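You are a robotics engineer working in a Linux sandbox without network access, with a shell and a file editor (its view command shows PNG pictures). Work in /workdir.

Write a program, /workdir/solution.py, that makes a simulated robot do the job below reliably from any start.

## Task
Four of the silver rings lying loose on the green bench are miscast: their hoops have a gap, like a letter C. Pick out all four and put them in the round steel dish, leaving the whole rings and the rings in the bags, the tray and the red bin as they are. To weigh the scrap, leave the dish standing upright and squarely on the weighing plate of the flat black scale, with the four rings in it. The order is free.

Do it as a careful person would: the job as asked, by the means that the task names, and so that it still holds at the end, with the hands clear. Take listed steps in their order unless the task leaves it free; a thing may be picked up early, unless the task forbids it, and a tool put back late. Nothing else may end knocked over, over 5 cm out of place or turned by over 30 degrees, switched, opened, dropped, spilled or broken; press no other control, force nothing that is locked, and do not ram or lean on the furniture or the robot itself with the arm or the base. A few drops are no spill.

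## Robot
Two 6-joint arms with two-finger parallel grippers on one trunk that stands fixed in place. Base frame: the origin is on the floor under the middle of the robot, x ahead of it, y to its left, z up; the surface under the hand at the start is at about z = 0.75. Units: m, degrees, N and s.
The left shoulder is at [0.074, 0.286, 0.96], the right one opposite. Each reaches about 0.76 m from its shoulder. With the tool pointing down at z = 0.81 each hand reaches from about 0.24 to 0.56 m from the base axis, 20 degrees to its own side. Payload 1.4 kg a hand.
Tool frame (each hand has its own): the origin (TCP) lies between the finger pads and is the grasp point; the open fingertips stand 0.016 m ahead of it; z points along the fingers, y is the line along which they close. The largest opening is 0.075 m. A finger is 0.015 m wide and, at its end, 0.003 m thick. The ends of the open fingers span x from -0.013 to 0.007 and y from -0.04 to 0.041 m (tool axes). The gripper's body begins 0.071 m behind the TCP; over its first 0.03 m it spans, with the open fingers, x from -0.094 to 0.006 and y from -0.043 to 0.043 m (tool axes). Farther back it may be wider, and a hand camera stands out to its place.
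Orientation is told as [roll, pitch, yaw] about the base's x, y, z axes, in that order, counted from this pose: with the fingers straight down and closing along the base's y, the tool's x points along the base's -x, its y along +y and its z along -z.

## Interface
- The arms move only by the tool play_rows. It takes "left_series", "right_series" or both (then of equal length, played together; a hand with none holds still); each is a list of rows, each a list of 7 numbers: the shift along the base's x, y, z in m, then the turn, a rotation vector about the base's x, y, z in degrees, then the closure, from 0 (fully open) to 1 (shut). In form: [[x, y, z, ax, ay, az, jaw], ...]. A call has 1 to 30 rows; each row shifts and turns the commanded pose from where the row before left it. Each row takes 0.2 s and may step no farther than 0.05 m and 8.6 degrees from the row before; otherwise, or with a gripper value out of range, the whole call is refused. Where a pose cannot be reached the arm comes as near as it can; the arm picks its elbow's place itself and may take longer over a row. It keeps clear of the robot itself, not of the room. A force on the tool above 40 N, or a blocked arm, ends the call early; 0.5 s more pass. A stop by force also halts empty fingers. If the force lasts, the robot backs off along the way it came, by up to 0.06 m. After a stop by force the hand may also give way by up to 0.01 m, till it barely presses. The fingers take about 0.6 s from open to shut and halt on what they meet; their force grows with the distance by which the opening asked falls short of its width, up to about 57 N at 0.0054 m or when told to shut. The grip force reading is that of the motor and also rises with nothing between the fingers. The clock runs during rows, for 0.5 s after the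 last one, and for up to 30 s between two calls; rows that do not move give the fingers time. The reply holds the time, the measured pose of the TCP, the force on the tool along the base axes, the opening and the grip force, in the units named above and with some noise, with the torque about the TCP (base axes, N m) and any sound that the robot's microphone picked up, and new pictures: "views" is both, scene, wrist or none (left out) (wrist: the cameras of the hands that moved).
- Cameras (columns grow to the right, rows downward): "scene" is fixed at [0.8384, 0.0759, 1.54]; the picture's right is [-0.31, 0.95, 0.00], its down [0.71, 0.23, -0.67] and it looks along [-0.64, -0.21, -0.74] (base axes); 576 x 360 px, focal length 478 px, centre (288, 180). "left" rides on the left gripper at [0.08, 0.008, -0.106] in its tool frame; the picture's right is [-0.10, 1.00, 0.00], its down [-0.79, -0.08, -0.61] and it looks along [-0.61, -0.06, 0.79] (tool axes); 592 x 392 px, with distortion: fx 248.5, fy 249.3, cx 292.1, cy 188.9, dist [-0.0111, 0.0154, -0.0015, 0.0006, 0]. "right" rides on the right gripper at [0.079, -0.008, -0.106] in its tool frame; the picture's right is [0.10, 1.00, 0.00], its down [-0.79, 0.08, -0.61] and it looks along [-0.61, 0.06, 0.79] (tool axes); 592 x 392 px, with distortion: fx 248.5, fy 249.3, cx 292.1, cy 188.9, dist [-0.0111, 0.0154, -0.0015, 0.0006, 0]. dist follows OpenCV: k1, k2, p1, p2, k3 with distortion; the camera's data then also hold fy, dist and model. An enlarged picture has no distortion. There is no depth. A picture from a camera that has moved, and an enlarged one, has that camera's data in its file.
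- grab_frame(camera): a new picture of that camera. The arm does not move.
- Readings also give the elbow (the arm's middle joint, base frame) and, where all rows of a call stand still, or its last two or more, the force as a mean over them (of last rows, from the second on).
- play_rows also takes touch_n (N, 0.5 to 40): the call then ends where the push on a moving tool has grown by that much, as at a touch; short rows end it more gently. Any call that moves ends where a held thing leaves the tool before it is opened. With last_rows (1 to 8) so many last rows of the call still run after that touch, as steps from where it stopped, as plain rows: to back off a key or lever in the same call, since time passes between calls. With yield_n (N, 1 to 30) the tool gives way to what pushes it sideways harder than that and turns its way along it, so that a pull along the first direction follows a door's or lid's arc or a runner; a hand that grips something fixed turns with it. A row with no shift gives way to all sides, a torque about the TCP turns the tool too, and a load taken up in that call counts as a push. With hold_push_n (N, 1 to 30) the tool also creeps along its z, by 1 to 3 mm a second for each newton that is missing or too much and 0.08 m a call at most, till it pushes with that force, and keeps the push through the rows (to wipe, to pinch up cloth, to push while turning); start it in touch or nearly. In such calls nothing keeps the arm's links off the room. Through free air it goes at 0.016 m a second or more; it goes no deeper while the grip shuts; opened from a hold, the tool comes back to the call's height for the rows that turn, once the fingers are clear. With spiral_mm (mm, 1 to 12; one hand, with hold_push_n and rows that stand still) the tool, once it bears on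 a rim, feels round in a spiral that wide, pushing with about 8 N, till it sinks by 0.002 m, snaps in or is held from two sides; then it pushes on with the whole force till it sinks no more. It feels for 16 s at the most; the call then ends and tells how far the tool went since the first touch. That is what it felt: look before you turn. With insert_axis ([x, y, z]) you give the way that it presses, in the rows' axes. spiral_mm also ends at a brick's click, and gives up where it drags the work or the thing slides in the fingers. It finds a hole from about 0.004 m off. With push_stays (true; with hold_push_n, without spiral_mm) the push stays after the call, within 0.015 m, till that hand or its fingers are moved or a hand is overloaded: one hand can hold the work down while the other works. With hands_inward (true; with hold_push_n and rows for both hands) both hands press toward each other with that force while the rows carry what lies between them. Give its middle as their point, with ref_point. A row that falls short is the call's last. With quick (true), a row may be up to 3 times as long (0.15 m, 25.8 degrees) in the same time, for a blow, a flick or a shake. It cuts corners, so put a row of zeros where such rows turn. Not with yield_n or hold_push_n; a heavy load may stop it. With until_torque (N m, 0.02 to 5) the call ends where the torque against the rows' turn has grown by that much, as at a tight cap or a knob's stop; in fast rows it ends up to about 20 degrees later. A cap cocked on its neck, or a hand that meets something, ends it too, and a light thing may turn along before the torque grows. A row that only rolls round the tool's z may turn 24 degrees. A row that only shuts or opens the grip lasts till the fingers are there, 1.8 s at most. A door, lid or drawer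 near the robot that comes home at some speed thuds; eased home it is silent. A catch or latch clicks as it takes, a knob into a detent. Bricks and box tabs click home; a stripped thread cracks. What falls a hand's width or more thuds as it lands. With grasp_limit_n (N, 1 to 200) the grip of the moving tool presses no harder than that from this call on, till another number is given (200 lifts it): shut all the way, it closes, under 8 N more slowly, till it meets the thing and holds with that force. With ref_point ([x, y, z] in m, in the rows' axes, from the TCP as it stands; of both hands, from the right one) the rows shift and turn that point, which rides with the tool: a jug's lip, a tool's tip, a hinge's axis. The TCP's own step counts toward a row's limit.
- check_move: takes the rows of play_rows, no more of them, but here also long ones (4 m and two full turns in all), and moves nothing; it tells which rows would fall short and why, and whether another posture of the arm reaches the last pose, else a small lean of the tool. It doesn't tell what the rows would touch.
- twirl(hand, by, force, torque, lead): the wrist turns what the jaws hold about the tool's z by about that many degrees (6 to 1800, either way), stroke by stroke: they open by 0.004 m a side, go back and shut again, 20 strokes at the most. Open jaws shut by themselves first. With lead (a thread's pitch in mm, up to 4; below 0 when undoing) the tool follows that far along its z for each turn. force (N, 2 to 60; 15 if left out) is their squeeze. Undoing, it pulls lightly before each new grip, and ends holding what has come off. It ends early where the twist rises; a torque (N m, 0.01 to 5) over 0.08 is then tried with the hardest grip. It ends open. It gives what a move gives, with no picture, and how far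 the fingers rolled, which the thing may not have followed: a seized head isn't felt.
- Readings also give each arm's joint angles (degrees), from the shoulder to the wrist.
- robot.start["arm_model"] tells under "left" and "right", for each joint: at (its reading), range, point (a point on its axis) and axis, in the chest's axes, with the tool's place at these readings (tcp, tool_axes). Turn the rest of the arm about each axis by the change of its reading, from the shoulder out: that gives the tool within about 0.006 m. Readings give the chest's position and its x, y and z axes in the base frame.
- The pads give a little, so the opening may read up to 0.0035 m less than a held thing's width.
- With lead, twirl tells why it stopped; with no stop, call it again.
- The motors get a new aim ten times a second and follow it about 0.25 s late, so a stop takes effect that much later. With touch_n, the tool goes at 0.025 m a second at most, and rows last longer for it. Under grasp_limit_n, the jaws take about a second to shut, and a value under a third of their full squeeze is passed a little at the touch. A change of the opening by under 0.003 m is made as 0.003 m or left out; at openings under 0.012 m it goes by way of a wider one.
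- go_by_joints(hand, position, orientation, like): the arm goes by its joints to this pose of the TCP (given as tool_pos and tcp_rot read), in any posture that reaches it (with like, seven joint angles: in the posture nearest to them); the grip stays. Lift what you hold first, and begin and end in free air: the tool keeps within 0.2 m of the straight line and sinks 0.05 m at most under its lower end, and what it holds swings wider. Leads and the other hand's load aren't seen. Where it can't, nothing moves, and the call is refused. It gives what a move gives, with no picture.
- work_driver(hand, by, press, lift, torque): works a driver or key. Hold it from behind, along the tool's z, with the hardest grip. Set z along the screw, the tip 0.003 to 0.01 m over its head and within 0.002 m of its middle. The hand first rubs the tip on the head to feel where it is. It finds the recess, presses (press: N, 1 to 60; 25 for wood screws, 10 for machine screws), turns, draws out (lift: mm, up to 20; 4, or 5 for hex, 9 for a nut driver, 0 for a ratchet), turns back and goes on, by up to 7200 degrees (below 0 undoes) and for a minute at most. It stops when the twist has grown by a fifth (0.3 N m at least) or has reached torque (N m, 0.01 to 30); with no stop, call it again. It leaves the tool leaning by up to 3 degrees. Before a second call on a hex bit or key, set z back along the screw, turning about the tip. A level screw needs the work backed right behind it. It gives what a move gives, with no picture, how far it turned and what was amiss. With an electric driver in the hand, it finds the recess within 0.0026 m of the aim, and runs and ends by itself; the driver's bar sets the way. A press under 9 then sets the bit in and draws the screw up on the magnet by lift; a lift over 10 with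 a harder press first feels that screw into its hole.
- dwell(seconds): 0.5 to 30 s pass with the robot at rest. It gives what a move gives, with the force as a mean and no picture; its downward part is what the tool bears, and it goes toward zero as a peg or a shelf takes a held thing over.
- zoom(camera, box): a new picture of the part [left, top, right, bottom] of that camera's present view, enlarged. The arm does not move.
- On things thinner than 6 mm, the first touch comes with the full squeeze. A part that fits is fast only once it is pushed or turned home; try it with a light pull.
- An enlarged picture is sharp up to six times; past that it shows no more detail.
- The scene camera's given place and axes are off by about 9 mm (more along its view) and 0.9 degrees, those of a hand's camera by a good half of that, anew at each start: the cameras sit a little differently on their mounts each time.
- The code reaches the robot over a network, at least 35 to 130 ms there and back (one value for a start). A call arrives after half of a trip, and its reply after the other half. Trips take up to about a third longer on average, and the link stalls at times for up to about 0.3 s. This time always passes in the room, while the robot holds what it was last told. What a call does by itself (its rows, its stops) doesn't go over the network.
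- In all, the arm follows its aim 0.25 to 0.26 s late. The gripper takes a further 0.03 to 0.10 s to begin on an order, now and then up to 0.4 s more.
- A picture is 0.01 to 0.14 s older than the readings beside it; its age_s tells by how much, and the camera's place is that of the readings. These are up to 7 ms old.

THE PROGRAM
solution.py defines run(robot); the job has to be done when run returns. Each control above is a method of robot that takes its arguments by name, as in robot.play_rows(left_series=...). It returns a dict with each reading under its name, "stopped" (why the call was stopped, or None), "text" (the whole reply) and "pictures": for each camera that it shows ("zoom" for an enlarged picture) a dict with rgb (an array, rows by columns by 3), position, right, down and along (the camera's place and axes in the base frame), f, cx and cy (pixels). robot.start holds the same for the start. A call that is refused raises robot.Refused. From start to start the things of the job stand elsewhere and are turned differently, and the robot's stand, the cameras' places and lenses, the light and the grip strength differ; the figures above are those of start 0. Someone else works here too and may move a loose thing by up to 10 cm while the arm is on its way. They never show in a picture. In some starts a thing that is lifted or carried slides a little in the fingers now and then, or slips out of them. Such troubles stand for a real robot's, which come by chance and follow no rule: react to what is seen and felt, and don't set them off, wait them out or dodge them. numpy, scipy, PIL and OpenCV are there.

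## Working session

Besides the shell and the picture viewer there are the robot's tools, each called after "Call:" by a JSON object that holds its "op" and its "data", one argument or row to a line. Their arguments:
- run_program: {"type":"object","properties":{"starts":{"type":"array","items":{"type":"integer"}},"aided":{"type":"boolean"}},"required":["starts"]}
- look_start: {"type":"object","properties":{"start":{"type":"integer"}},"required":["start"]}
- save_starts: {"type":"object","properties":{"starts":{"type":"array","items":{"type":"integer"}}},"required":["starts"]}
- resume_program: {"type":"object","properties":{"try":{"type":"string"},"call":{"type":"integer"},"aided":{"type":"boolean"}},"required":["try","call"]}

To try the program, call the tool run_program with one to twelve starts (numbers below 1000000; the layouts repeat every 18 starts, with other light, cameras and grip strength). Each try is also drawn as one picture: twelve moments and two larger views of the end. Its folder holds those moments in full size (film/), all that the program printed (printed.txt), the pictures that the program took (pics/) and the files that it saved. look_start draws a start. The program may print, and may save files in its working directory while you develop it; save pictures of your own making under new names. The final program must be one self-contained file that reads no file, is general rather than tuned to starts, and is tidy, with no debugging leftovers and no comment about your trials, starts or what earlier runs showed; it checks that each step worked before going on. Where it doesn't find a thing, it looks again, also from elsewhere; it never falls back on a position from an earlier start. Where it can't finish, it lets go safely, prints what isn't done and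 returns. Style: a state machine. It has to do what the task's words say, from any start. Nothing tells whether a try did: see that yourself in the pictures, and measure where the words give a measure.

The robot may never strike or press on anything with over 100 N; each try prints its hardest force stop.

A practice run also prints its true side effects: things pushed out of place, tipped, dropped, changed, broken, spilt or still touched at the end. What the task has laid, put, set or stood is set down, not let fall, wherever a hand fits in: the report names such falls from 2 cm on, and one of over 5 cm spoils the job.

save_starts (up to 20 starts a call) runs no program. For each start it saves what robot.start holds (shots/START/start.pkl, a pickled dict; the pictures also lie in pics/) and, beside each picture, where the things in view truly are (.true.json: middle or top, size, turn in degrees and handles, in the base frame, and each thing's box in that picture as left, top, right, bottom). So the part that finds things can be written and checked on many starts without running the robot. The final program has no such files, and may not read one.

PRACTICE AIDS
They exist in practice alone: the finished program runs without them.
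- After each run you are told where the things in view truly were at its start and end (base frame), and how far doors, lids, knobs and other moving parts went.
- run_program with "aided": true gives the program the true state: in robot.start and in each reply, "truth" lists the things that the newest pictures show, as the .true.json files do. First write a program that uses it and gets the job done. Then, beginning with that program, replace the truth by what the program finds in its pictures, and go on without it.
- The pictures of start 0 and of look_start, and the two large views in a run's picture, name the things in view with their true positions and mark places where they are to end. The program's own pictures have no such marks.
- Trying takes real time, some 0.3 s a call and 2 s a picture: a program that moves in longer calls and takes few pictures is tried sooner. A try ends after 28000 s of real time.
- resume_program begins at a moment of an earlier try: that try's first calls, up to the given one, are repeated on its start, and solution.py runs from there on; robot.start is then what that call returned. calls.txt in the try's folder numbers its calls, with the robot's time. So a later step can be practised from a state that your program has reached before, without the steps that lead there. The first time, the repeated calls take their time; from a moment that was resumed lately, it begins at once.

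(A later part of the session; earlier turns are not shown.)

```bash
cd /workdir/w && ls && wc -l p*.py x_debug.py && cat build.sh && cat p1_core.py
```

```text
a.png
b.png
build.sh
cal.py
cal2.py
cal3.pkl
cal3.py
geom.py
kin.py
lib.py
lv.py
mont.py
p1_core.py
p2_vision.py
p3_hand.py
p4_cal.py
p5_job.py
pnp0.py
scene0.png
scene1.png
scene2.png
show_rings.py
slab.py
slab2.py
t1.py
t10.py
t11.py
t12.py
t13.py
t2.py
t3.py
t4.py
t5.py
t6.py
t7.py
t8.py
t9.py
tex.py
tex_1.pkl
tex_11.pkl
tips.py
tr.py
truths.txt
vis.py
x_collect.py
x_debug.py
x_hand.py
x_shape.py
  193 p1_core.py
  191 p2_vision.py
  142 p3_hand.py
  102 p4_cal.py
  280 p5_job.py
   28 pnp0.py
   35 x_debug.py
  971 total
cd /workdir/w; cat p1_core.py p3_hand.py p4_cal.py p2_vision.py p5_job.py > lib.py; cat lib.py ${1:-x_debug.py} > ../solution.py; python3 -c "import ast;ast.parse(open('/workdir/solution.py').read())"
import cv2
import numpy as np
from scipy.optimize import least_squares, minimize
from scipy.spatial.transform import Rotation

BENCH_Z = 0.75
DOWN = np.diag([-1.0, 1.0, -1.0])       # tool axes with the fingers straight down
TIP = 0.016                             # fingertips ahead of the TCP
FULL_OPENING = 0.075
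TRUNK_FRONT, TRUNK_Z = 0.162, (0.785, 0.855)
WORK_AREA = np.array([[0.15, -0.42], [0.72, 0.34]])


# ---------------------------------------------------------------- geometry

def frame(rotation, position):
    pose = np.eye(4)
    pose[:3, :3], pose[:3, 3] = rotation, position
    return pose


def turn(degrees):
    return Rotation.from_rotvec(degrees, degrees=True).as_matrix()


def nudge(error):
    """The small motion given by a shift (m) and a turn (degrees)."""
    return frame(turn(error[3:]), error[:3])


def heading(degrees):
    return np.array([np.cos(np.radians(degrees)), np.sin(np.radians(degrees))])


def bearing(vector):
    return np.degrees(np.arctan2(vector[1], vector[0]))


def wrap(degrees, period=360):
    return (degrees + period / 2) % period - period / 2


def distance(a, b):
    return np.linalg.norm(np.subtract(a, b), axis=-1)


def attitude(yaw, lean=0.0, toward=0.0):
    """Tool axes: fingers down, turned by yaw, their tips swung by lean toward a bearing."""
    return turn([*(lean * heading(toward - 90)), 0]) @ turn([0, 0, yaw]) @ DOWN


def shifted(pose, shift):
    return frame(pose[:3, :3], pose[:3, 3] + shift)


def carry_points(pose, points):
    return points @ pose[:3, :3].T + pose[:3, 3]


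def meet_level(camera, rays, z):
    """Where rays, given in a camera's frame, meet the level z."""
    d = rays @ camera[:3, :3].T
    return camera[:2, 3] + d[:, :2] * ((z - camera[2, 3]) / np.minimum(d[:, 2], -1e-3))[:, None]


def level_grid(low, high, step, z):
    x, y = np.arange(low[0], high[0], step), np.arange(low[1], high[1], step)
    return np.stack(np.broadcast_arrays(x[:, None], y[None], z), -1)


def blur(image, sigma):
    return cv2.GaussianBlur(image, (0, 0), sigma)


# ---------------------------------------------------------------- pictures

class View:
    """A picture with its camera: `read` is the pose as given, `pose` the corrected one."""

    def __init__(self, picture):
        self.rgb = picture["rgb"].astype(np.float32)
        axes = np.stack([picture["right"], picture["down"], picture["along"]], 1)
        self.read = frame(Rotation.from_matrix(axes).as_matrix(), picture["position"])
        self.pose = self.read
        self.focal = np.array([picture["f"], picture.get("fy", picture["f"])], float)
        self.centre = np.array([picture["cx"], picture["cy"]]) - 0.5
        self.dist = np.array(picture.get("dist", np.zeros(5)), float)
        self.size = np.array(self.rgb.shape[1::-1])
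        # The bench has little red in it; steel, silver and black things are near 1.
        smooth = blur(self.rgb, 0.6) + 4
        self.grey = smooth[..., 0] / smooth[..., 1:].max(-1)
        self.light = self.rgb.mean(-1)
        green = self.grey[self.grey < 0.64]
        self.bench_grey = float(np.median(green)) if green.size > 500 else 0.5
        self.metal = np.clip((self.grey - self.bench_grey) / 0.4, 0, 1)
        self.clear = np.ones_like(self.light)

    def hide(self, points):
        """Marks the part of the picture that a body with these corners covers."""
        hull = cv2.convexHull(np.round(self.project(points)).astype(np.int32))
        cv2.fillConvexPoly(self.clear, hull, 0)
        cv2.polylines(self.clear, [hull], True, 0, 14)

    def project(self, points):
        d = (np.asarray(points, float) - self.pose[:3, 3]) @ self.pose[:3, :3]
        x, y = (d[..., k] / np.maximum(d[..., 2], 1e-3) for k in (0, 1))
        k1, k2, p1, p2, k3 = self.dist
        r = np.minimum(x * x + y * y, 4)
        radial = 1 + r * (k1 + r * (k2 + r * k3))
        bent = np.stack([x * radial + 2 * p1 * x * y + p2 * (r + 2 * x * x),
                         y * radial + 2 * p2 * x * y + p1 * (r + 2 * y * y)], -1)
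        return bent * self.focal + self.centre

    def rays(self, points):
        """Rays toward points, in the camera's frame."""
        return (points - self.pose[:3, 3]) @ self.pose[:3, :3]

    def sample(self, image, points, outside=0.0):
        """The values of an image at a grid of points."""
        pixels = np.clip(self.project(points), -9, 9999).astype(np.float32)
        return cv2.remap(image, pixels, None, cv2.INTER_LINEAR,
                         borderMode=cv2.BORDER_CONSTANT, borderValue=(outside,) * 3)

    def shows(self, points):
        return self.sample(self.clear, points) > 0.99

    def steepness(self, points):
        """Cosine of the angle between the line of sight and the vertical."""
        d = self.pose[:3, 3] - points
        return d[..., 2] / np.linalg.norm(d, axis=-1)


# ---------------------------------------------------------------- arms

class Kinematics:
    """An arm's joints. `error` holds what its readings miss: six joint offsets,
    a small motion of the camera on its mount and one of the arm's foot."""

    SPREAD = np.repeat([2.0, 0.003, 0.5, 0.003, 0.8], [6, 3, 3, 3, 3])
    LEAST_ELBOW = 36.0

    def __init__(self, model, chest):
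        self.used = [j for j, axis in enumerate(model["axis"]) if any(axis)]
        pick = {key: np.array(model[key], float)[self.used] for key in ("at", "range", "point", "axis")}
        self.zero = pick["at"]
        self.axes = pick["axis"] / np.linalg.norm(pick["axis"], axis=1, keepdims=True)
        self.points = carry_points(chest, pick["point"])
        self.low, self.high = (pick["range"] + [3, -3]).T
        self.low[2] = self.LEAST_ELBOW
        axes = Rotation.from_matrix(np.transpose(model["tool_axes"])).as_matrix()
        self.home = chest @ frame(axes, model["tcp"])
        self.shoulder = self.points[0, :2]
        self.error = np.zeros(len(self.SPREAD))

    def chain(self, joints):
        """Tool poses, joint axes and joint points for rows of joint angles."""
        pose = np.tile(np.eye(4), (len(joints), 1, 1))
        axes, points = [], []
        for j, (axis, point) in enumerate(zip(self.axes, self.points)):
            axes.append(pose[:, :3, :3] @ axis)
            points.append(pose[:, :3, :3] @ point + pose[:, :3, 3])
            link = np.tile(np.eye(4), (len(joints), 1, 1))
            link[:, :3, :3] = turn(np.outer(joints[:, j] - self.zero[j], axis))
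            link[:, :3, 3] = point - link[:, :3, :3] @ point
            pose = pose @ link
        return pose @ self.home, np.stack(axes, 1), np.stack(points, 1)

    def read_poses(self, joints):
        return self.chain(np.atleast_2d(joints))[0]

    def foot(self, error):
        place = frame(np.eye(3), self.points[0])
        return place @ nudge(error[12:]) @ np.linalg.inv(place)

    def corrections(self, joints, error=None):
        """The motions that take poses as read at these joint angles to the true ones."""
        error = self.error if error is None else error
        joints = np.atleast_2d(joints)
        return self.foot(error) @ self.read_poses(joints + error[:6]) @ np.linalg.inv(self.read_poses(joints))

    def solve(self, poses):
        """Joint readings that bring the tool truly to these poses, and by how much each falls short."""
        goals = np.linalg.inv(self.foot(self.error)) @ np.reshape(poses, (-1, 4, 4))
        joints = np.tile([0.0, 30, 90, 55, 90, 0], (len(goals), 1))
        joints[:, 0] = bearing((goals[:, :2, 3] - self.shoulder).T) * np.sign(self.axes[0, 2])
        for _ in range(25):
            pose, axes, points = self.chain(joints + self.error[:6])
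            twist = Rotation.from_matrix(goals[:, :3, :3] @ pose[:, :3, :3].transpose(0, 2, 1)).as_rotvec()
            miss = np.concatenate([goals[:, :3, 3] - pose[:, :3, 3], 0.2 * twist], 1)
            rates = np.concatenate([np.cross(axes, pose[:, None, :3, 3] - points), 0.2 * axes], 2)
            step = np.linalg.solve(rates @ rates.transpose(0, 2, 1) + 1e-4 * np.eye(6), rates @ miss[..., None])
            joints = np.clip(joints + np.clip(np.degrees(step[..., 0]), -25, 25), self.low, self.high)
        return joints, np.linalg.norm(miss, axis=1)
```

```bash
cd /workdir/w && cat p3_hand.py p4_cal.py
```

```text
class Trouble(Exception):
    """A step did not go as it should."""


def gripper_points(opening):
    """Points on the fingers, the gripper's body and its camera, in the tool frame."""
    points = []
    for height in np.r_[0:0.05:0.005, 0.058, 0.066, 0.075, 0.087]:
        back = np.interp(height, [0, 0.058, 0.075], [-0.0055, -0.056, -0.094])
        thickness = np.interp(height, [0, 0.027, 0.07], [0.003, 0.0085, 0.03])
        for x in np.linspace(back, 0.0065, min(int(height / 0.008) + 2, 7)):
            points += [[x, side * (opening / 2 + y), TIP - height] for side in (-1, 1) for y in (0, thickness)]
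    return np.array(points + [[x, y, -0.092] for x in (0.065, 0.095) for y in (-0.02, 0.02)])


def backed(pose, z):
    """The pose drawn back along the fingers till the TCP is at least this high."""
    return shifted(pose, pose[:3, 2] * max(z - pose[2, 3], 0) / pose[2, 2])


class Hand(Kinematics):
    """Moves an arm. Poses are true ones; `command` holds the joint readings last asked for,
    and `trim` how far that had to be beyond the goal against sag and friction."""

    CRUISE_Z = 0.845
    APEXES = np.array([[0.006, side * (FULL_OPENING / 2 + 0.001), TIP] for side in (-1, 1)])

    def __init__(self, robot, name):
        start = robot.start
        super().__init__(start["arm_model"][name], frame(np.transpose(start["chest axes"]), start["chest position"]))
        self.robot, self.name = robot, name
        self.note(start)
        self.command, self.trim, self.closure = self.joints, np.zeros(6), 0.0
        self.mount = np.linalg.inv(self.read) @ View(start["pictures"][name]).read
        self.apex_rays = None

    def note(self, reply):
        self.joints = np.array(reply[self.name + "_joint angles"])[self.used]
        self.width = reply[self.name + "_width"]
        axes = Rotation.from_euler("xyz", reply[self.name + "_tcp_rot"], degrees=True).as_matrix() @ DOWN
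        self.read = frame(axes, reply[self.name + "_tool_pos"])

    @property
    def pose(self):
        return self.corrections(self.joints)[0] @ self.read

    def place(self, view, joints):
        view.pose = self.corrections(joints)[0] @ view.read @ nudge(self.error[6:12])
        return view

    def picture(self):
        view = View(self.robot.grab_frame(camera=self.name)["pictures"][self.name])
        view.hide(carry_points(self.read, gripper_points(self.width)[:-4]))
        return self.place(view, self.joints)

    def close_up(self, view, point, half):
        """An enlarged picture of what lies within `half` of a point of the present view."""
        middle = view.project(point)
        span = max(half * view.focal[0] / view.rays(point)[2], 33) * np.array([1.5, 1])
        corner = np.clip(middle - span, 0, view.size - 2 * span)
        box = [int(v) for v in (*corner, *(corner + 2 * span))]
        return self.place(View(self.robot.zoom(camera=self.name, box=box)["pictures"]["zoom"]), self.joints)

    def apexes_seen(self, error):
        points = carry_points(np.linalg.inv(self.mount @ nudge(error[6:12])), self.APEXES)
        return points[:, :2] / points[:, 2:]

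    def tip_misses(self, error):
        return [] if self.apex_rays is None else (self.apexes_seen(error) - self.apex_rays).ravel() / 0.0005

    def measure_tips(self, views):
        """Finds the open fingertips, which are dark in every view, to learn how the camera sits."""
        green = np.sort([view.rgb[..., 1] for view in views], axis=0)[-2]
        focal, centre = views[0].focal, views[0].centre
        rays = []
        for u, v in np.round(self.apexes_seen(np.zeros(12)) * focal + centre).astype(int):
            window = green[v - 22:v + 26, u - 24:u + 25]
            dark, bright = np.percentile(window, [2, 60])
            cover = np.clip((bright - window) / (bright - dark) * 2 - 0.5, 0, 1)
            _, labels = cv2.connectedComponents((cover > 0.25).astype(np.uint8))
            cover *= labels == labels[-1, window[-1].argmin()]
            widths = cover.sum(1)
            top = np.argmax(widths > 1.5)
            row = top - (widths[top] - 1.5) / (widths[top] - widths[top - 1])
            column = np.average(np.arange(cover.shape[1]), weights=cover[top:top + 2].sum(0))
            rays.append((np.array([u - 24 + column, v - 22 + row]) - centre) / focal)
        self.apex_rays = np.array(rays)

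    def send(self, rows, **options):
        for first in range(0, len(rows), 30):
            series = [[*map(float, row), self.closure] for row in rows[first:first + 30]]
            reply = self.robot.play_rows(**{self.name + "_series": series}, **options)
            self.note(reply)
            if reply["stopped"]:
                self.command, self.trim = self.joints, np.zeros(6)
                raise Trouble(f"the arm stopped: {reply['stopped']}")

    def play(self, commands, pace, rest):
        """Goes through joint commands, easing in and out, the height changing evenly."""
        rows = []
        for command in commands:
            command = np.clip(command, self.low - 2, self.high + 2)
            begin, end = self.read_poses([self.command, command])
            length = max(distance(begin[:3, 3], end[:3, 3]), abs(command - self.command).max() / 150)
            share = (1 - np.cos(np.linspace(0, np.pi, int(1.6 * length / pace) + 2))) / 2
            poses = self.read_poses(self.command + np.outer(share, command - self.command))
            poses[:, 2, 3] = begin[2, 3] + share * (end[2, 3] - begin[2, 3])
            for a, b in zip(poses, poses[1:]):
                twist = Rotation.from_matrix(b[:3, :3] @ a[:3, :3].T).as_rotvec(degrees=True)
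                parts = int(max(np.linalg.norm(twist) / 8.4, distance(a[:3, 3], b[:3, 3]) / 0.048)) + 1
                rows += [np.r_[b[:3, 3] - a[:3, 3], twist] / parts] * parts
            self.command = command
        self.send(rows + [np.zeros(6)] * rest)

    def move(self, *goals, pace=0.04, rest=1):
        joints, short = self.solve(goals)
        if short.max() > 0.02:
            raise Trouble("a pose is out of reach")
        self.play(joints + self.trim, pace, rest)

    def travel(self, goal, opening=None):
        """Goes to a pose by way of a height that clears all on the bench."""
        if opening is not None:
            self.closure = 1 - opening / FULL_OPENING
        self.trim = np.zeros(6)
        ends = [backed(pose, self.CRUISE_Z) for pose in (self.pose, goal) if pose[2, 3] < self.CRUISE_Z - 0.005]
        self.move(*ends, goal, rest=2)

    def settle(self, goal, tolerance):
        """Makes up for sag and friction till the tool is this near to the goal."""
        wanted = self.solve(goal)[0][0]
        for _ in range(5):
            if distance(self.pose[:3, 3], goal[:3, 3]) < tolerance:
                return
            self.trim = np.clip(self.command + 0.9 * (wanted - self.joints) - wanted, -6, 6)
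            self.play([wanted + self.trim], 0.01, 1)

    def set_jaws(self, opening, **options):
        self.closure = 1 - opening / FULL_OPENING
        self.send([np.zeros(6)] * 3, **options)


class Calibration:
    """Corrects the cameras and the arms by matching the bench's mottled pattern
    between the fixed camera and the hand cameras."""

    STEP = 0.0015
    HALF_PATCH = 16
    SCENE_SPREAD = np.repeat([0.006, 0.6], 3)

    def __init__(self, scene):
        self.scene = scene
        self.error = np.zeros(6)
        self.grid = level_grid((0.05, -0.6), (0.8, 0.55), self.STEP, BENCH_Z)
        self.records = {}
        self.map = self.pattern(scene)

    def pattern(self, view):
        """The bench's pattern seen from above, and where it is seen."""
        bare = (view.grey < view.bench_grey + 0.11) & (view.light > 25)
        bare = cv2.erode(bare.astype(np.float32), np.ones((7, 7)))
        seen = (view.sample(bare, self.grid) > 0.99) & (view.steepness(self.grid) > 0.4)
        seen = seen.astype(np.float32)
        tone = view.sample(np.log(view.grey), self.grid) * seen
        fine, coarse = (blur(tone, s) / (blur(seen, s) + 1e-4) for s in (1.2, 8))
        return (fine - coarse) * seen, seen

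    def matches(self, view, reach):
        """Pairs of rays, from a hand camera and from the fixed one, to the same spots of the bench."""
        (tone, seen), (known, mapped) = self.pattern(view), self.map
        half, wide = self.HALF_PATCH, self.HALF_PATCH + reach
        here, there = [], []
        for i in range(wide, tone.shape[0] - wide, half + 4):
            for j in range(wide, tone.shape[1] - wide, half + 4):
                patch = np.s_[i - half:i + half + 1, j - half:j + half + 1]
                if seen[patch].mean() < 0.8 or mapped[patch].mean() < 0.7:
                    continue
                fit = cv2.matchTemplate(known[i - wide:i + wide + 1, j - wide:j + wide + 1],
                                        tone[patch], cv2.TM_CCOEFF_NORMED)
                a, b = np.unravel_index(fit.argmax(), fit.shape)
                if fit[a, b] < 0.55 or min(a, b) == 0 or max(a, b) == 2 * reach:
                    continue
                fine = [(p[2] - p[0]) / (4 * p[1] - 2 * p[0] - 2 * p[2] + 1e-9)
                        for p in (fit[a - 1:a + 2, b], fit[a, b - 1:b + 2])]
                here.append(self.grid[i, j])
                there.append(self.grid[i, j] + self.STEP * np.array([a + fine[0] - reach, b + fine[1] - reach, 0]))
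        return view.rays(np.reshape(here, (-1, 3))), self.scene.rays(np.reshape(there, (-1, 3)))

    def locate(self, view, reaches):
        """Moves a hand view to where its picture fits the map; returns the matches that agree, or None."""
        first, motion = view.pose, np.zeros(6)
        spread = np.repeat([0.01, 3.0], 3) * reaches[0] / 30
        for reach in reaches:
            own, fixed = self.matches(view, reach)
            if len(own) < 12:
                view.pose = first
                return None
            spots = meet_level(self.scene.pose, fixed, BENCH_Z)

            def misses(x):
                return 1000 * (meet_level(first @ nudge(x * spread), own, BENCH_Z) - spots)

            for softness in (reach / 3, reach / 10):
                motion = least_squares(lambda x: np.r_[misses(x).ravel(), x], motion,
                                       loss="cauchy", f_scale=max(softness, 0.7)).x
            view.pose = first @ nudge(motion * spread)
        good = np.linalg.norm(misses(motion), axis=1) < 2
        if good.sum() < 12 or good.mean() < 0.6:
            view.pose = first
            return None
        return own[good], fixed[good]

    def add(self, arm, joints, view, pairs):
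        some = np.linspace(0, len(pairs[0]) - 1, min(len(pairs[0]), 60)).astype(int)
        self.records.setdefault(arm, []).append((joints, view.read, pairs[0][some], pairs[1][some]))

    def refit(self):
        """Fits the errors of the fixed camera and of the arms to all matches so far."""
        arms = list(self.records)
        spread = np.concatenate([self.SCENE_SPREAD] + [arm.SPREAD for arm in arms])

        def split(x):
            return (x * spread)[:6], (x * spread)[6:].reshape(len(arms), -1)

        def misses(x):
            scene_error, arm_errors = split(x)
            scene = self.scene.read @ nudge(scene_error)
            out = [x]
            for arm, error in zip(arms, arm_errors):
                records, mount = self.records[arm], nudge(error[6:12])
                out.append(arm.tip_misses(error))
                for fix, (_, read, own, fixed) in zip(arm.corrections([r[0] for r in records], error), records):
                    gap = meet_level(fix @ read @ mount, own, BENCH_Z) - meet_level(scene, fixed, BENCH_Z)
                    out.append(gap.ravel() / 0.002)
            return np.concatenate(out)

        start = np.concatenate([self.error] + [arm.error for arm in arms]) / spread
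        self.error, arm_errors = split(least_squares(misses, start, loss="soft_l1", f_scale=2).x)
        for arm, error in zip(arms, arm_errors):
            arm.error = error
        self.scene.pose = self.scene.read @ nudge(self.error)
        self.map = self.pattern(self.scene)
```

```bash
cd /workdir/w && cat p2_vision.py
```

```text
# ---------------------------------------------------------------- things

def disc(size):
    return cv2.getStructuringElement(cv2.MORPH_ELLIPSE, (size, size))


def level(xy, z):
    """Points of the level z with these x and y."""
    xy = np.asarray(xy, float)
    return np.concatenate([xy, np.broadcast_to(z, xy.shape[:-1])[..., None]], -1)


def ring_spots(view):
    """Where a view shows something of metal, of a ring's size, alone on the bench."""
    grid = level_grid(*WORK_AREA, 0.001, Ring.MIDDLE_Z)
    metal = view.sample(view.metal, grid, 1.0)
    broad = cv2.morphologyEx(metal, cv2.MORPH_OPEN, disc(15))
    unseen = ~view.shows(grid) | (view.steepness(grid) < 0.6)
    covered = cv2.dilate(((broad > 0.25) | unseen).astype(np.uint8), disc(5)) > 0
    fine = np.where(covered, 0, metal - broad)
    blobs = cv2.morphologyEx((fine > 0.22).astype(np.uint8), cv2.MORPH_CLOSE, disc(7))
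    near_unseen = cv2.dilate(unseen.astype(np.uint8), disc(9)) > 0
    count, labels = cv2.connectedComponents(blobs)
    spots = []
    for label in range(1, count):
        blob = labels == label
        middle, radius = cv2.minEnclosingCircle(np.argwhere(blob).astype(np.float32))
        if 5 < radius < 18 and fine[blob].max() > 0.4 and fine[blob].sum() > 12 and not near_unseen[blob].any():
            spots.append(grid[0, 0, :2] + 0.001 * np.array(middle))
    return spots


class Ring:
    """A ring lying flat, fitted by its upper edge. `yaw` points from its gap to its head."""

    MIDDLE_Z = BENCH_Z + 0.006
    HEIGHT = 0.014
    END = 136.5

    def __init__(self, view, near):
        middle = level(near, self.MIDDLE_Z)
        self.view = view
        self.pixels = view.focal[0] / view.rays(middle)[2]
        rough, self.ridge = (blur(view.metal, s) - blur(view.metal, 3.7 * s) for s in self.pixels * np.array([7e-4, 4e-4]))
        shifts = level_grid((-0.012, -0.012), (0.0125, 0.0125), 0.001, 0.0).reshape(-1, 3)
        moves = view.project(middle + shifts) - view.project(middle)
        hoop = np.linspace(-self.END, self.END, 28)
        guesses = []
        for yaw in range(0, 360, 12):
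            for radius in (0.008, 0.009, 0.0105):
                curves = view.project(self.edge([*near, yaw, radius], hoop)) + moves[:, None]
                scores = cv2.remap(rough, curves.astype(np.float32), None, cv2.INTER_LINEAR).mean(1)
                guesses.append((scores.max(), *(near + shifts[scores.argmax(), :2]), yaw, radius))
        self.fit, self.place = max((self.polish(guess[1:]) for guess in sorted(guesses)[-3:]), key=lambda r: r[0])
        self.xy, self.yaw, self.radius = self.place[:2], self.place[2], self.place[3]
        self.miscast = self.is_open() and self.fit > 0.2 and 0.007 < self.radius < 0.012

    @staticmethod
    def edge(place, angles):
        x, y, yaw, radius = place
        cos, sin = heading(angles)
        half_width = 0.0018 + 0.0049 * ((1 + cos) / 2) ** 3.3
        axes = turn([0, 0, yaw]) @ turn([0, -13, 0])
        return np.stack([radius * cos, radius * sin, half_width], -1) @ axes.T + [x, y, BENCH_Z + 0.004]

    def polish(self, guess):
        hoop = np.linspace(-self.END, self.END, 50)
        beyond = np.outer([-1, 1], self.END + np.arange(4, 21, 4)).ravel()
        weights = np.r_[np.full(len(hoop), 1 / len(hoop)), np.full(len(beyond), -0.3 / len(beyond))]
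        unit = np.array([0.0007, 0.0007, 8, 0.0005])

        def misfit(x):
            return -self.view.sample(self.ridge, self.edge(guess + x * unit, np.r_[hoop, beyond])[None])[0] @ weights

        best = minimize(misfit, np.zeros(4), method="Nelder-Mead",
                        options={"initial_simplex": np.eye(5, 4), "xatol": 0.05})
        return -best.fun, guess + best.x * unit

    def is_open(self):
        """Whether silver is met all along the fitted hoop, and none on the way out through its gap."""
        silver = blur(self.view.grey, 3e-4 * self.pixels) - self.view.bench_grey
        hoop = self.view.sample(silver, self.edge(self.place, np.linspace(-125, 125, 40))[None])[0]
        outward = np.arange(0.6 * self.radius, self.radius + 0.005, 3e-4)
        fan = heading(self.yaw + 180 + np.arange(-24, 25, 3)).T[:, None] * outward[:, None]
        gap = self.view.sample(silver, level(self.xy + fan, BENCH_Z + 0.004), 1.0).max(1)
        self.dbg = np.array([np.median(hoop), np.percentile(hoop, 8) / np.median(hoop), np.median(gap) / np.median(hoop)])
        return np.percentile(hoop, 8) > 0.7 * np.median(hoop) and np.median(gap) < 0.85 * np.median(hoop)


class Outline:
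    """A thing that is found by its outline; `place` is its x, y and yaw."""

    def __init__(self, place, base=BENCH_Z):
        self.place = np.array(place, float)
        self.base, self.top = base, base + self.HEIGHT
        self.support = 0.0

    @property
    def xy(self):
        return self.place[:2]

    def find(self, views):
        """Searches the whole work area for the outline, with metal inside and bench outside of it."""
        step, half = 0.002, 0.15
        grid = level_grid(WORK_AREA[0] - 0.02, WORK_AREA[1] + 0.08, step, self.top)
        seen = [view.shows(grid) * np.clip(view.steepness(grid) - 0.5, 0, 0.1) * 10 for view in views]
        tone = sum(view.sample(view.metal, grid) * weight for view, weight in zip(views, seen)) / (sum(seen) + 1e-3)
        evidence = (tone, (1 - tone) * np.minimum(sum(seen), 1))
        around = level_grid((-half, -half), (half + step / 2,) * 2, step, 0.0)[..., :2]
        scores = []
        for yaw in self.YAWS:
            bands = (abs(self.outside(around, [0, 0, yaw]) - offset) < 0.005 for offset in (-0.006, 0.006))
            inner, outer = (cv2.filter2D(image, -1, band / band.sum(), borderType=cv2.BORDER_CONSTANT)
                            for image, band in zip(evidence, bands))
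            scores.append(inner * outer)
        k, i, j = np.unravel_index(np.argmax(scores), np.shape(scores))
        self.place = np.array([*grid[i, j, :2], self.YAWS[k]])
        return self.refine(views)

    def refine(self, views):
        """Draws the outline to the edges in the views; `support` is the share of it that they bear out."""
        self.support = 0.0
        for reach in (0.012, 0.004, 0.002):
            edges, indices = map(np.concatenate, zip(*(self.edges(view, reach) for view in views)))
            if len(edges) < 10:
                return self
            before = self.place
            self.place = least_squares(
                lambda place: np.r_[self.outside(edges, place), (place - before) * [0.05, 0.05, 1e-4]],
                before, x_scale=[1, 1, 500], loss="cauchy", f_scale=reach / 4).x
        self.support = len(set(indices[abs(self.outside(edges, self.place)) < 0.0015])) / self.POINTS
        return self

    def edges(self, view, reach):
        points, normals = self.outline(view)
        across = np.arange(-reach - 0.001, reach + 0.0011, 0.00025)
        probes = points[:, None] + across[:, None] * level(normals, 0.0)[:, None]
        profile = view.sample(view.metal, probes)
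        drop = profile[:, :-8] - profile[:, 8:]
        good = (drop.max(1) > 0.2) & view.shows(probes).all(1) & (view.steepness(points) > 0.55)
        peak = np.maximum(drop[good] - 0.7 * drop[good].max(1, keepdims=True), 0)
        return points[good, :2] + normals[good] * (peak @ across[4:-4] / peak.sum(1))[:, None], np.flatnonzero(good)


class Dish(Outline):
    RIM, FLOOR, HEIGHT, FLOOR_HEIGHT, FLARE = 0.0755, 0.064, 0.042, 0.014, 17.0
    POINTS, YAWS = 90, [0]

    def outline(self, view):
        normals = heading(np.arange(self.POINTS) * 360 / self.POINTS).T
        return level(self.xy + self.RIM * normals, self.top), normals

    def outside(self, xy, place):
        return distance(xy, place[:2]) - self.RIM


class Scale(Outline):
    """Its yaw points toward the end with the display."""

    HALF, CORNER, HEIGHT, SKIRT = np.array([0.108, 0.0835]), 0.019, 0.018, 0.006
    PAN_OFFSET, DISPLAY_OFFSET = -0.018, 0.086
    POINTS, YAWS = 100, range(0, 180, 6)

    @property
    def pan(self):
        return self.xy + self.PAN_OFFSET * heading(self.place[2])

    def find(self, views):
        def glow(yaw):
            patch = level_grid((-0.01, -0.02), (0.01, 0.02), 0.002, 0.0) + [self.DISPLAY_OFFSET, 0, 0]
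            patch = carry_points(frame(turn([0, 0, yaw]), level(self.xy, self.top)), patch)
            values = np.concatenate([view.sample(view.light, patch)[view.shows(patch)] for view in views])
            return np.median(values) if values.size else 100.0

        super().find(views)
        self.place[2] = max(self.place[2], self.place[2] + 180, key=glow)
        return self

    def outline(self, view):
        along = np.linspace(-1, 1, self.POINTS // 4)[:, None]
        sides = np.array([[1, 0], [0, 1], [-1, 0], [0, -1]])
        own = np.concatenate([side * self.HALF + along * side[::-1] * (self.HALF - self.CORNER) for side in sides])
        axes = turn([0, 0, self.place[2]])[:2, :2]
        xy, normals = self.xy + own @ axes.T, np.repeat(sides, len(along), 0) @ axes.T
        facing = np.sum((view.pose[:2, 3] - xy) * normals, 1) > 0
        return level(xy, np.where(facing, self.base + self.SKIRT, self.top)), normals

    def outside(self, xy, place):
        return np.max(abs((xy - place[:2]) @ turn([0, 0, place[2]])[:2, :2]) - self.HALF, -1)
```

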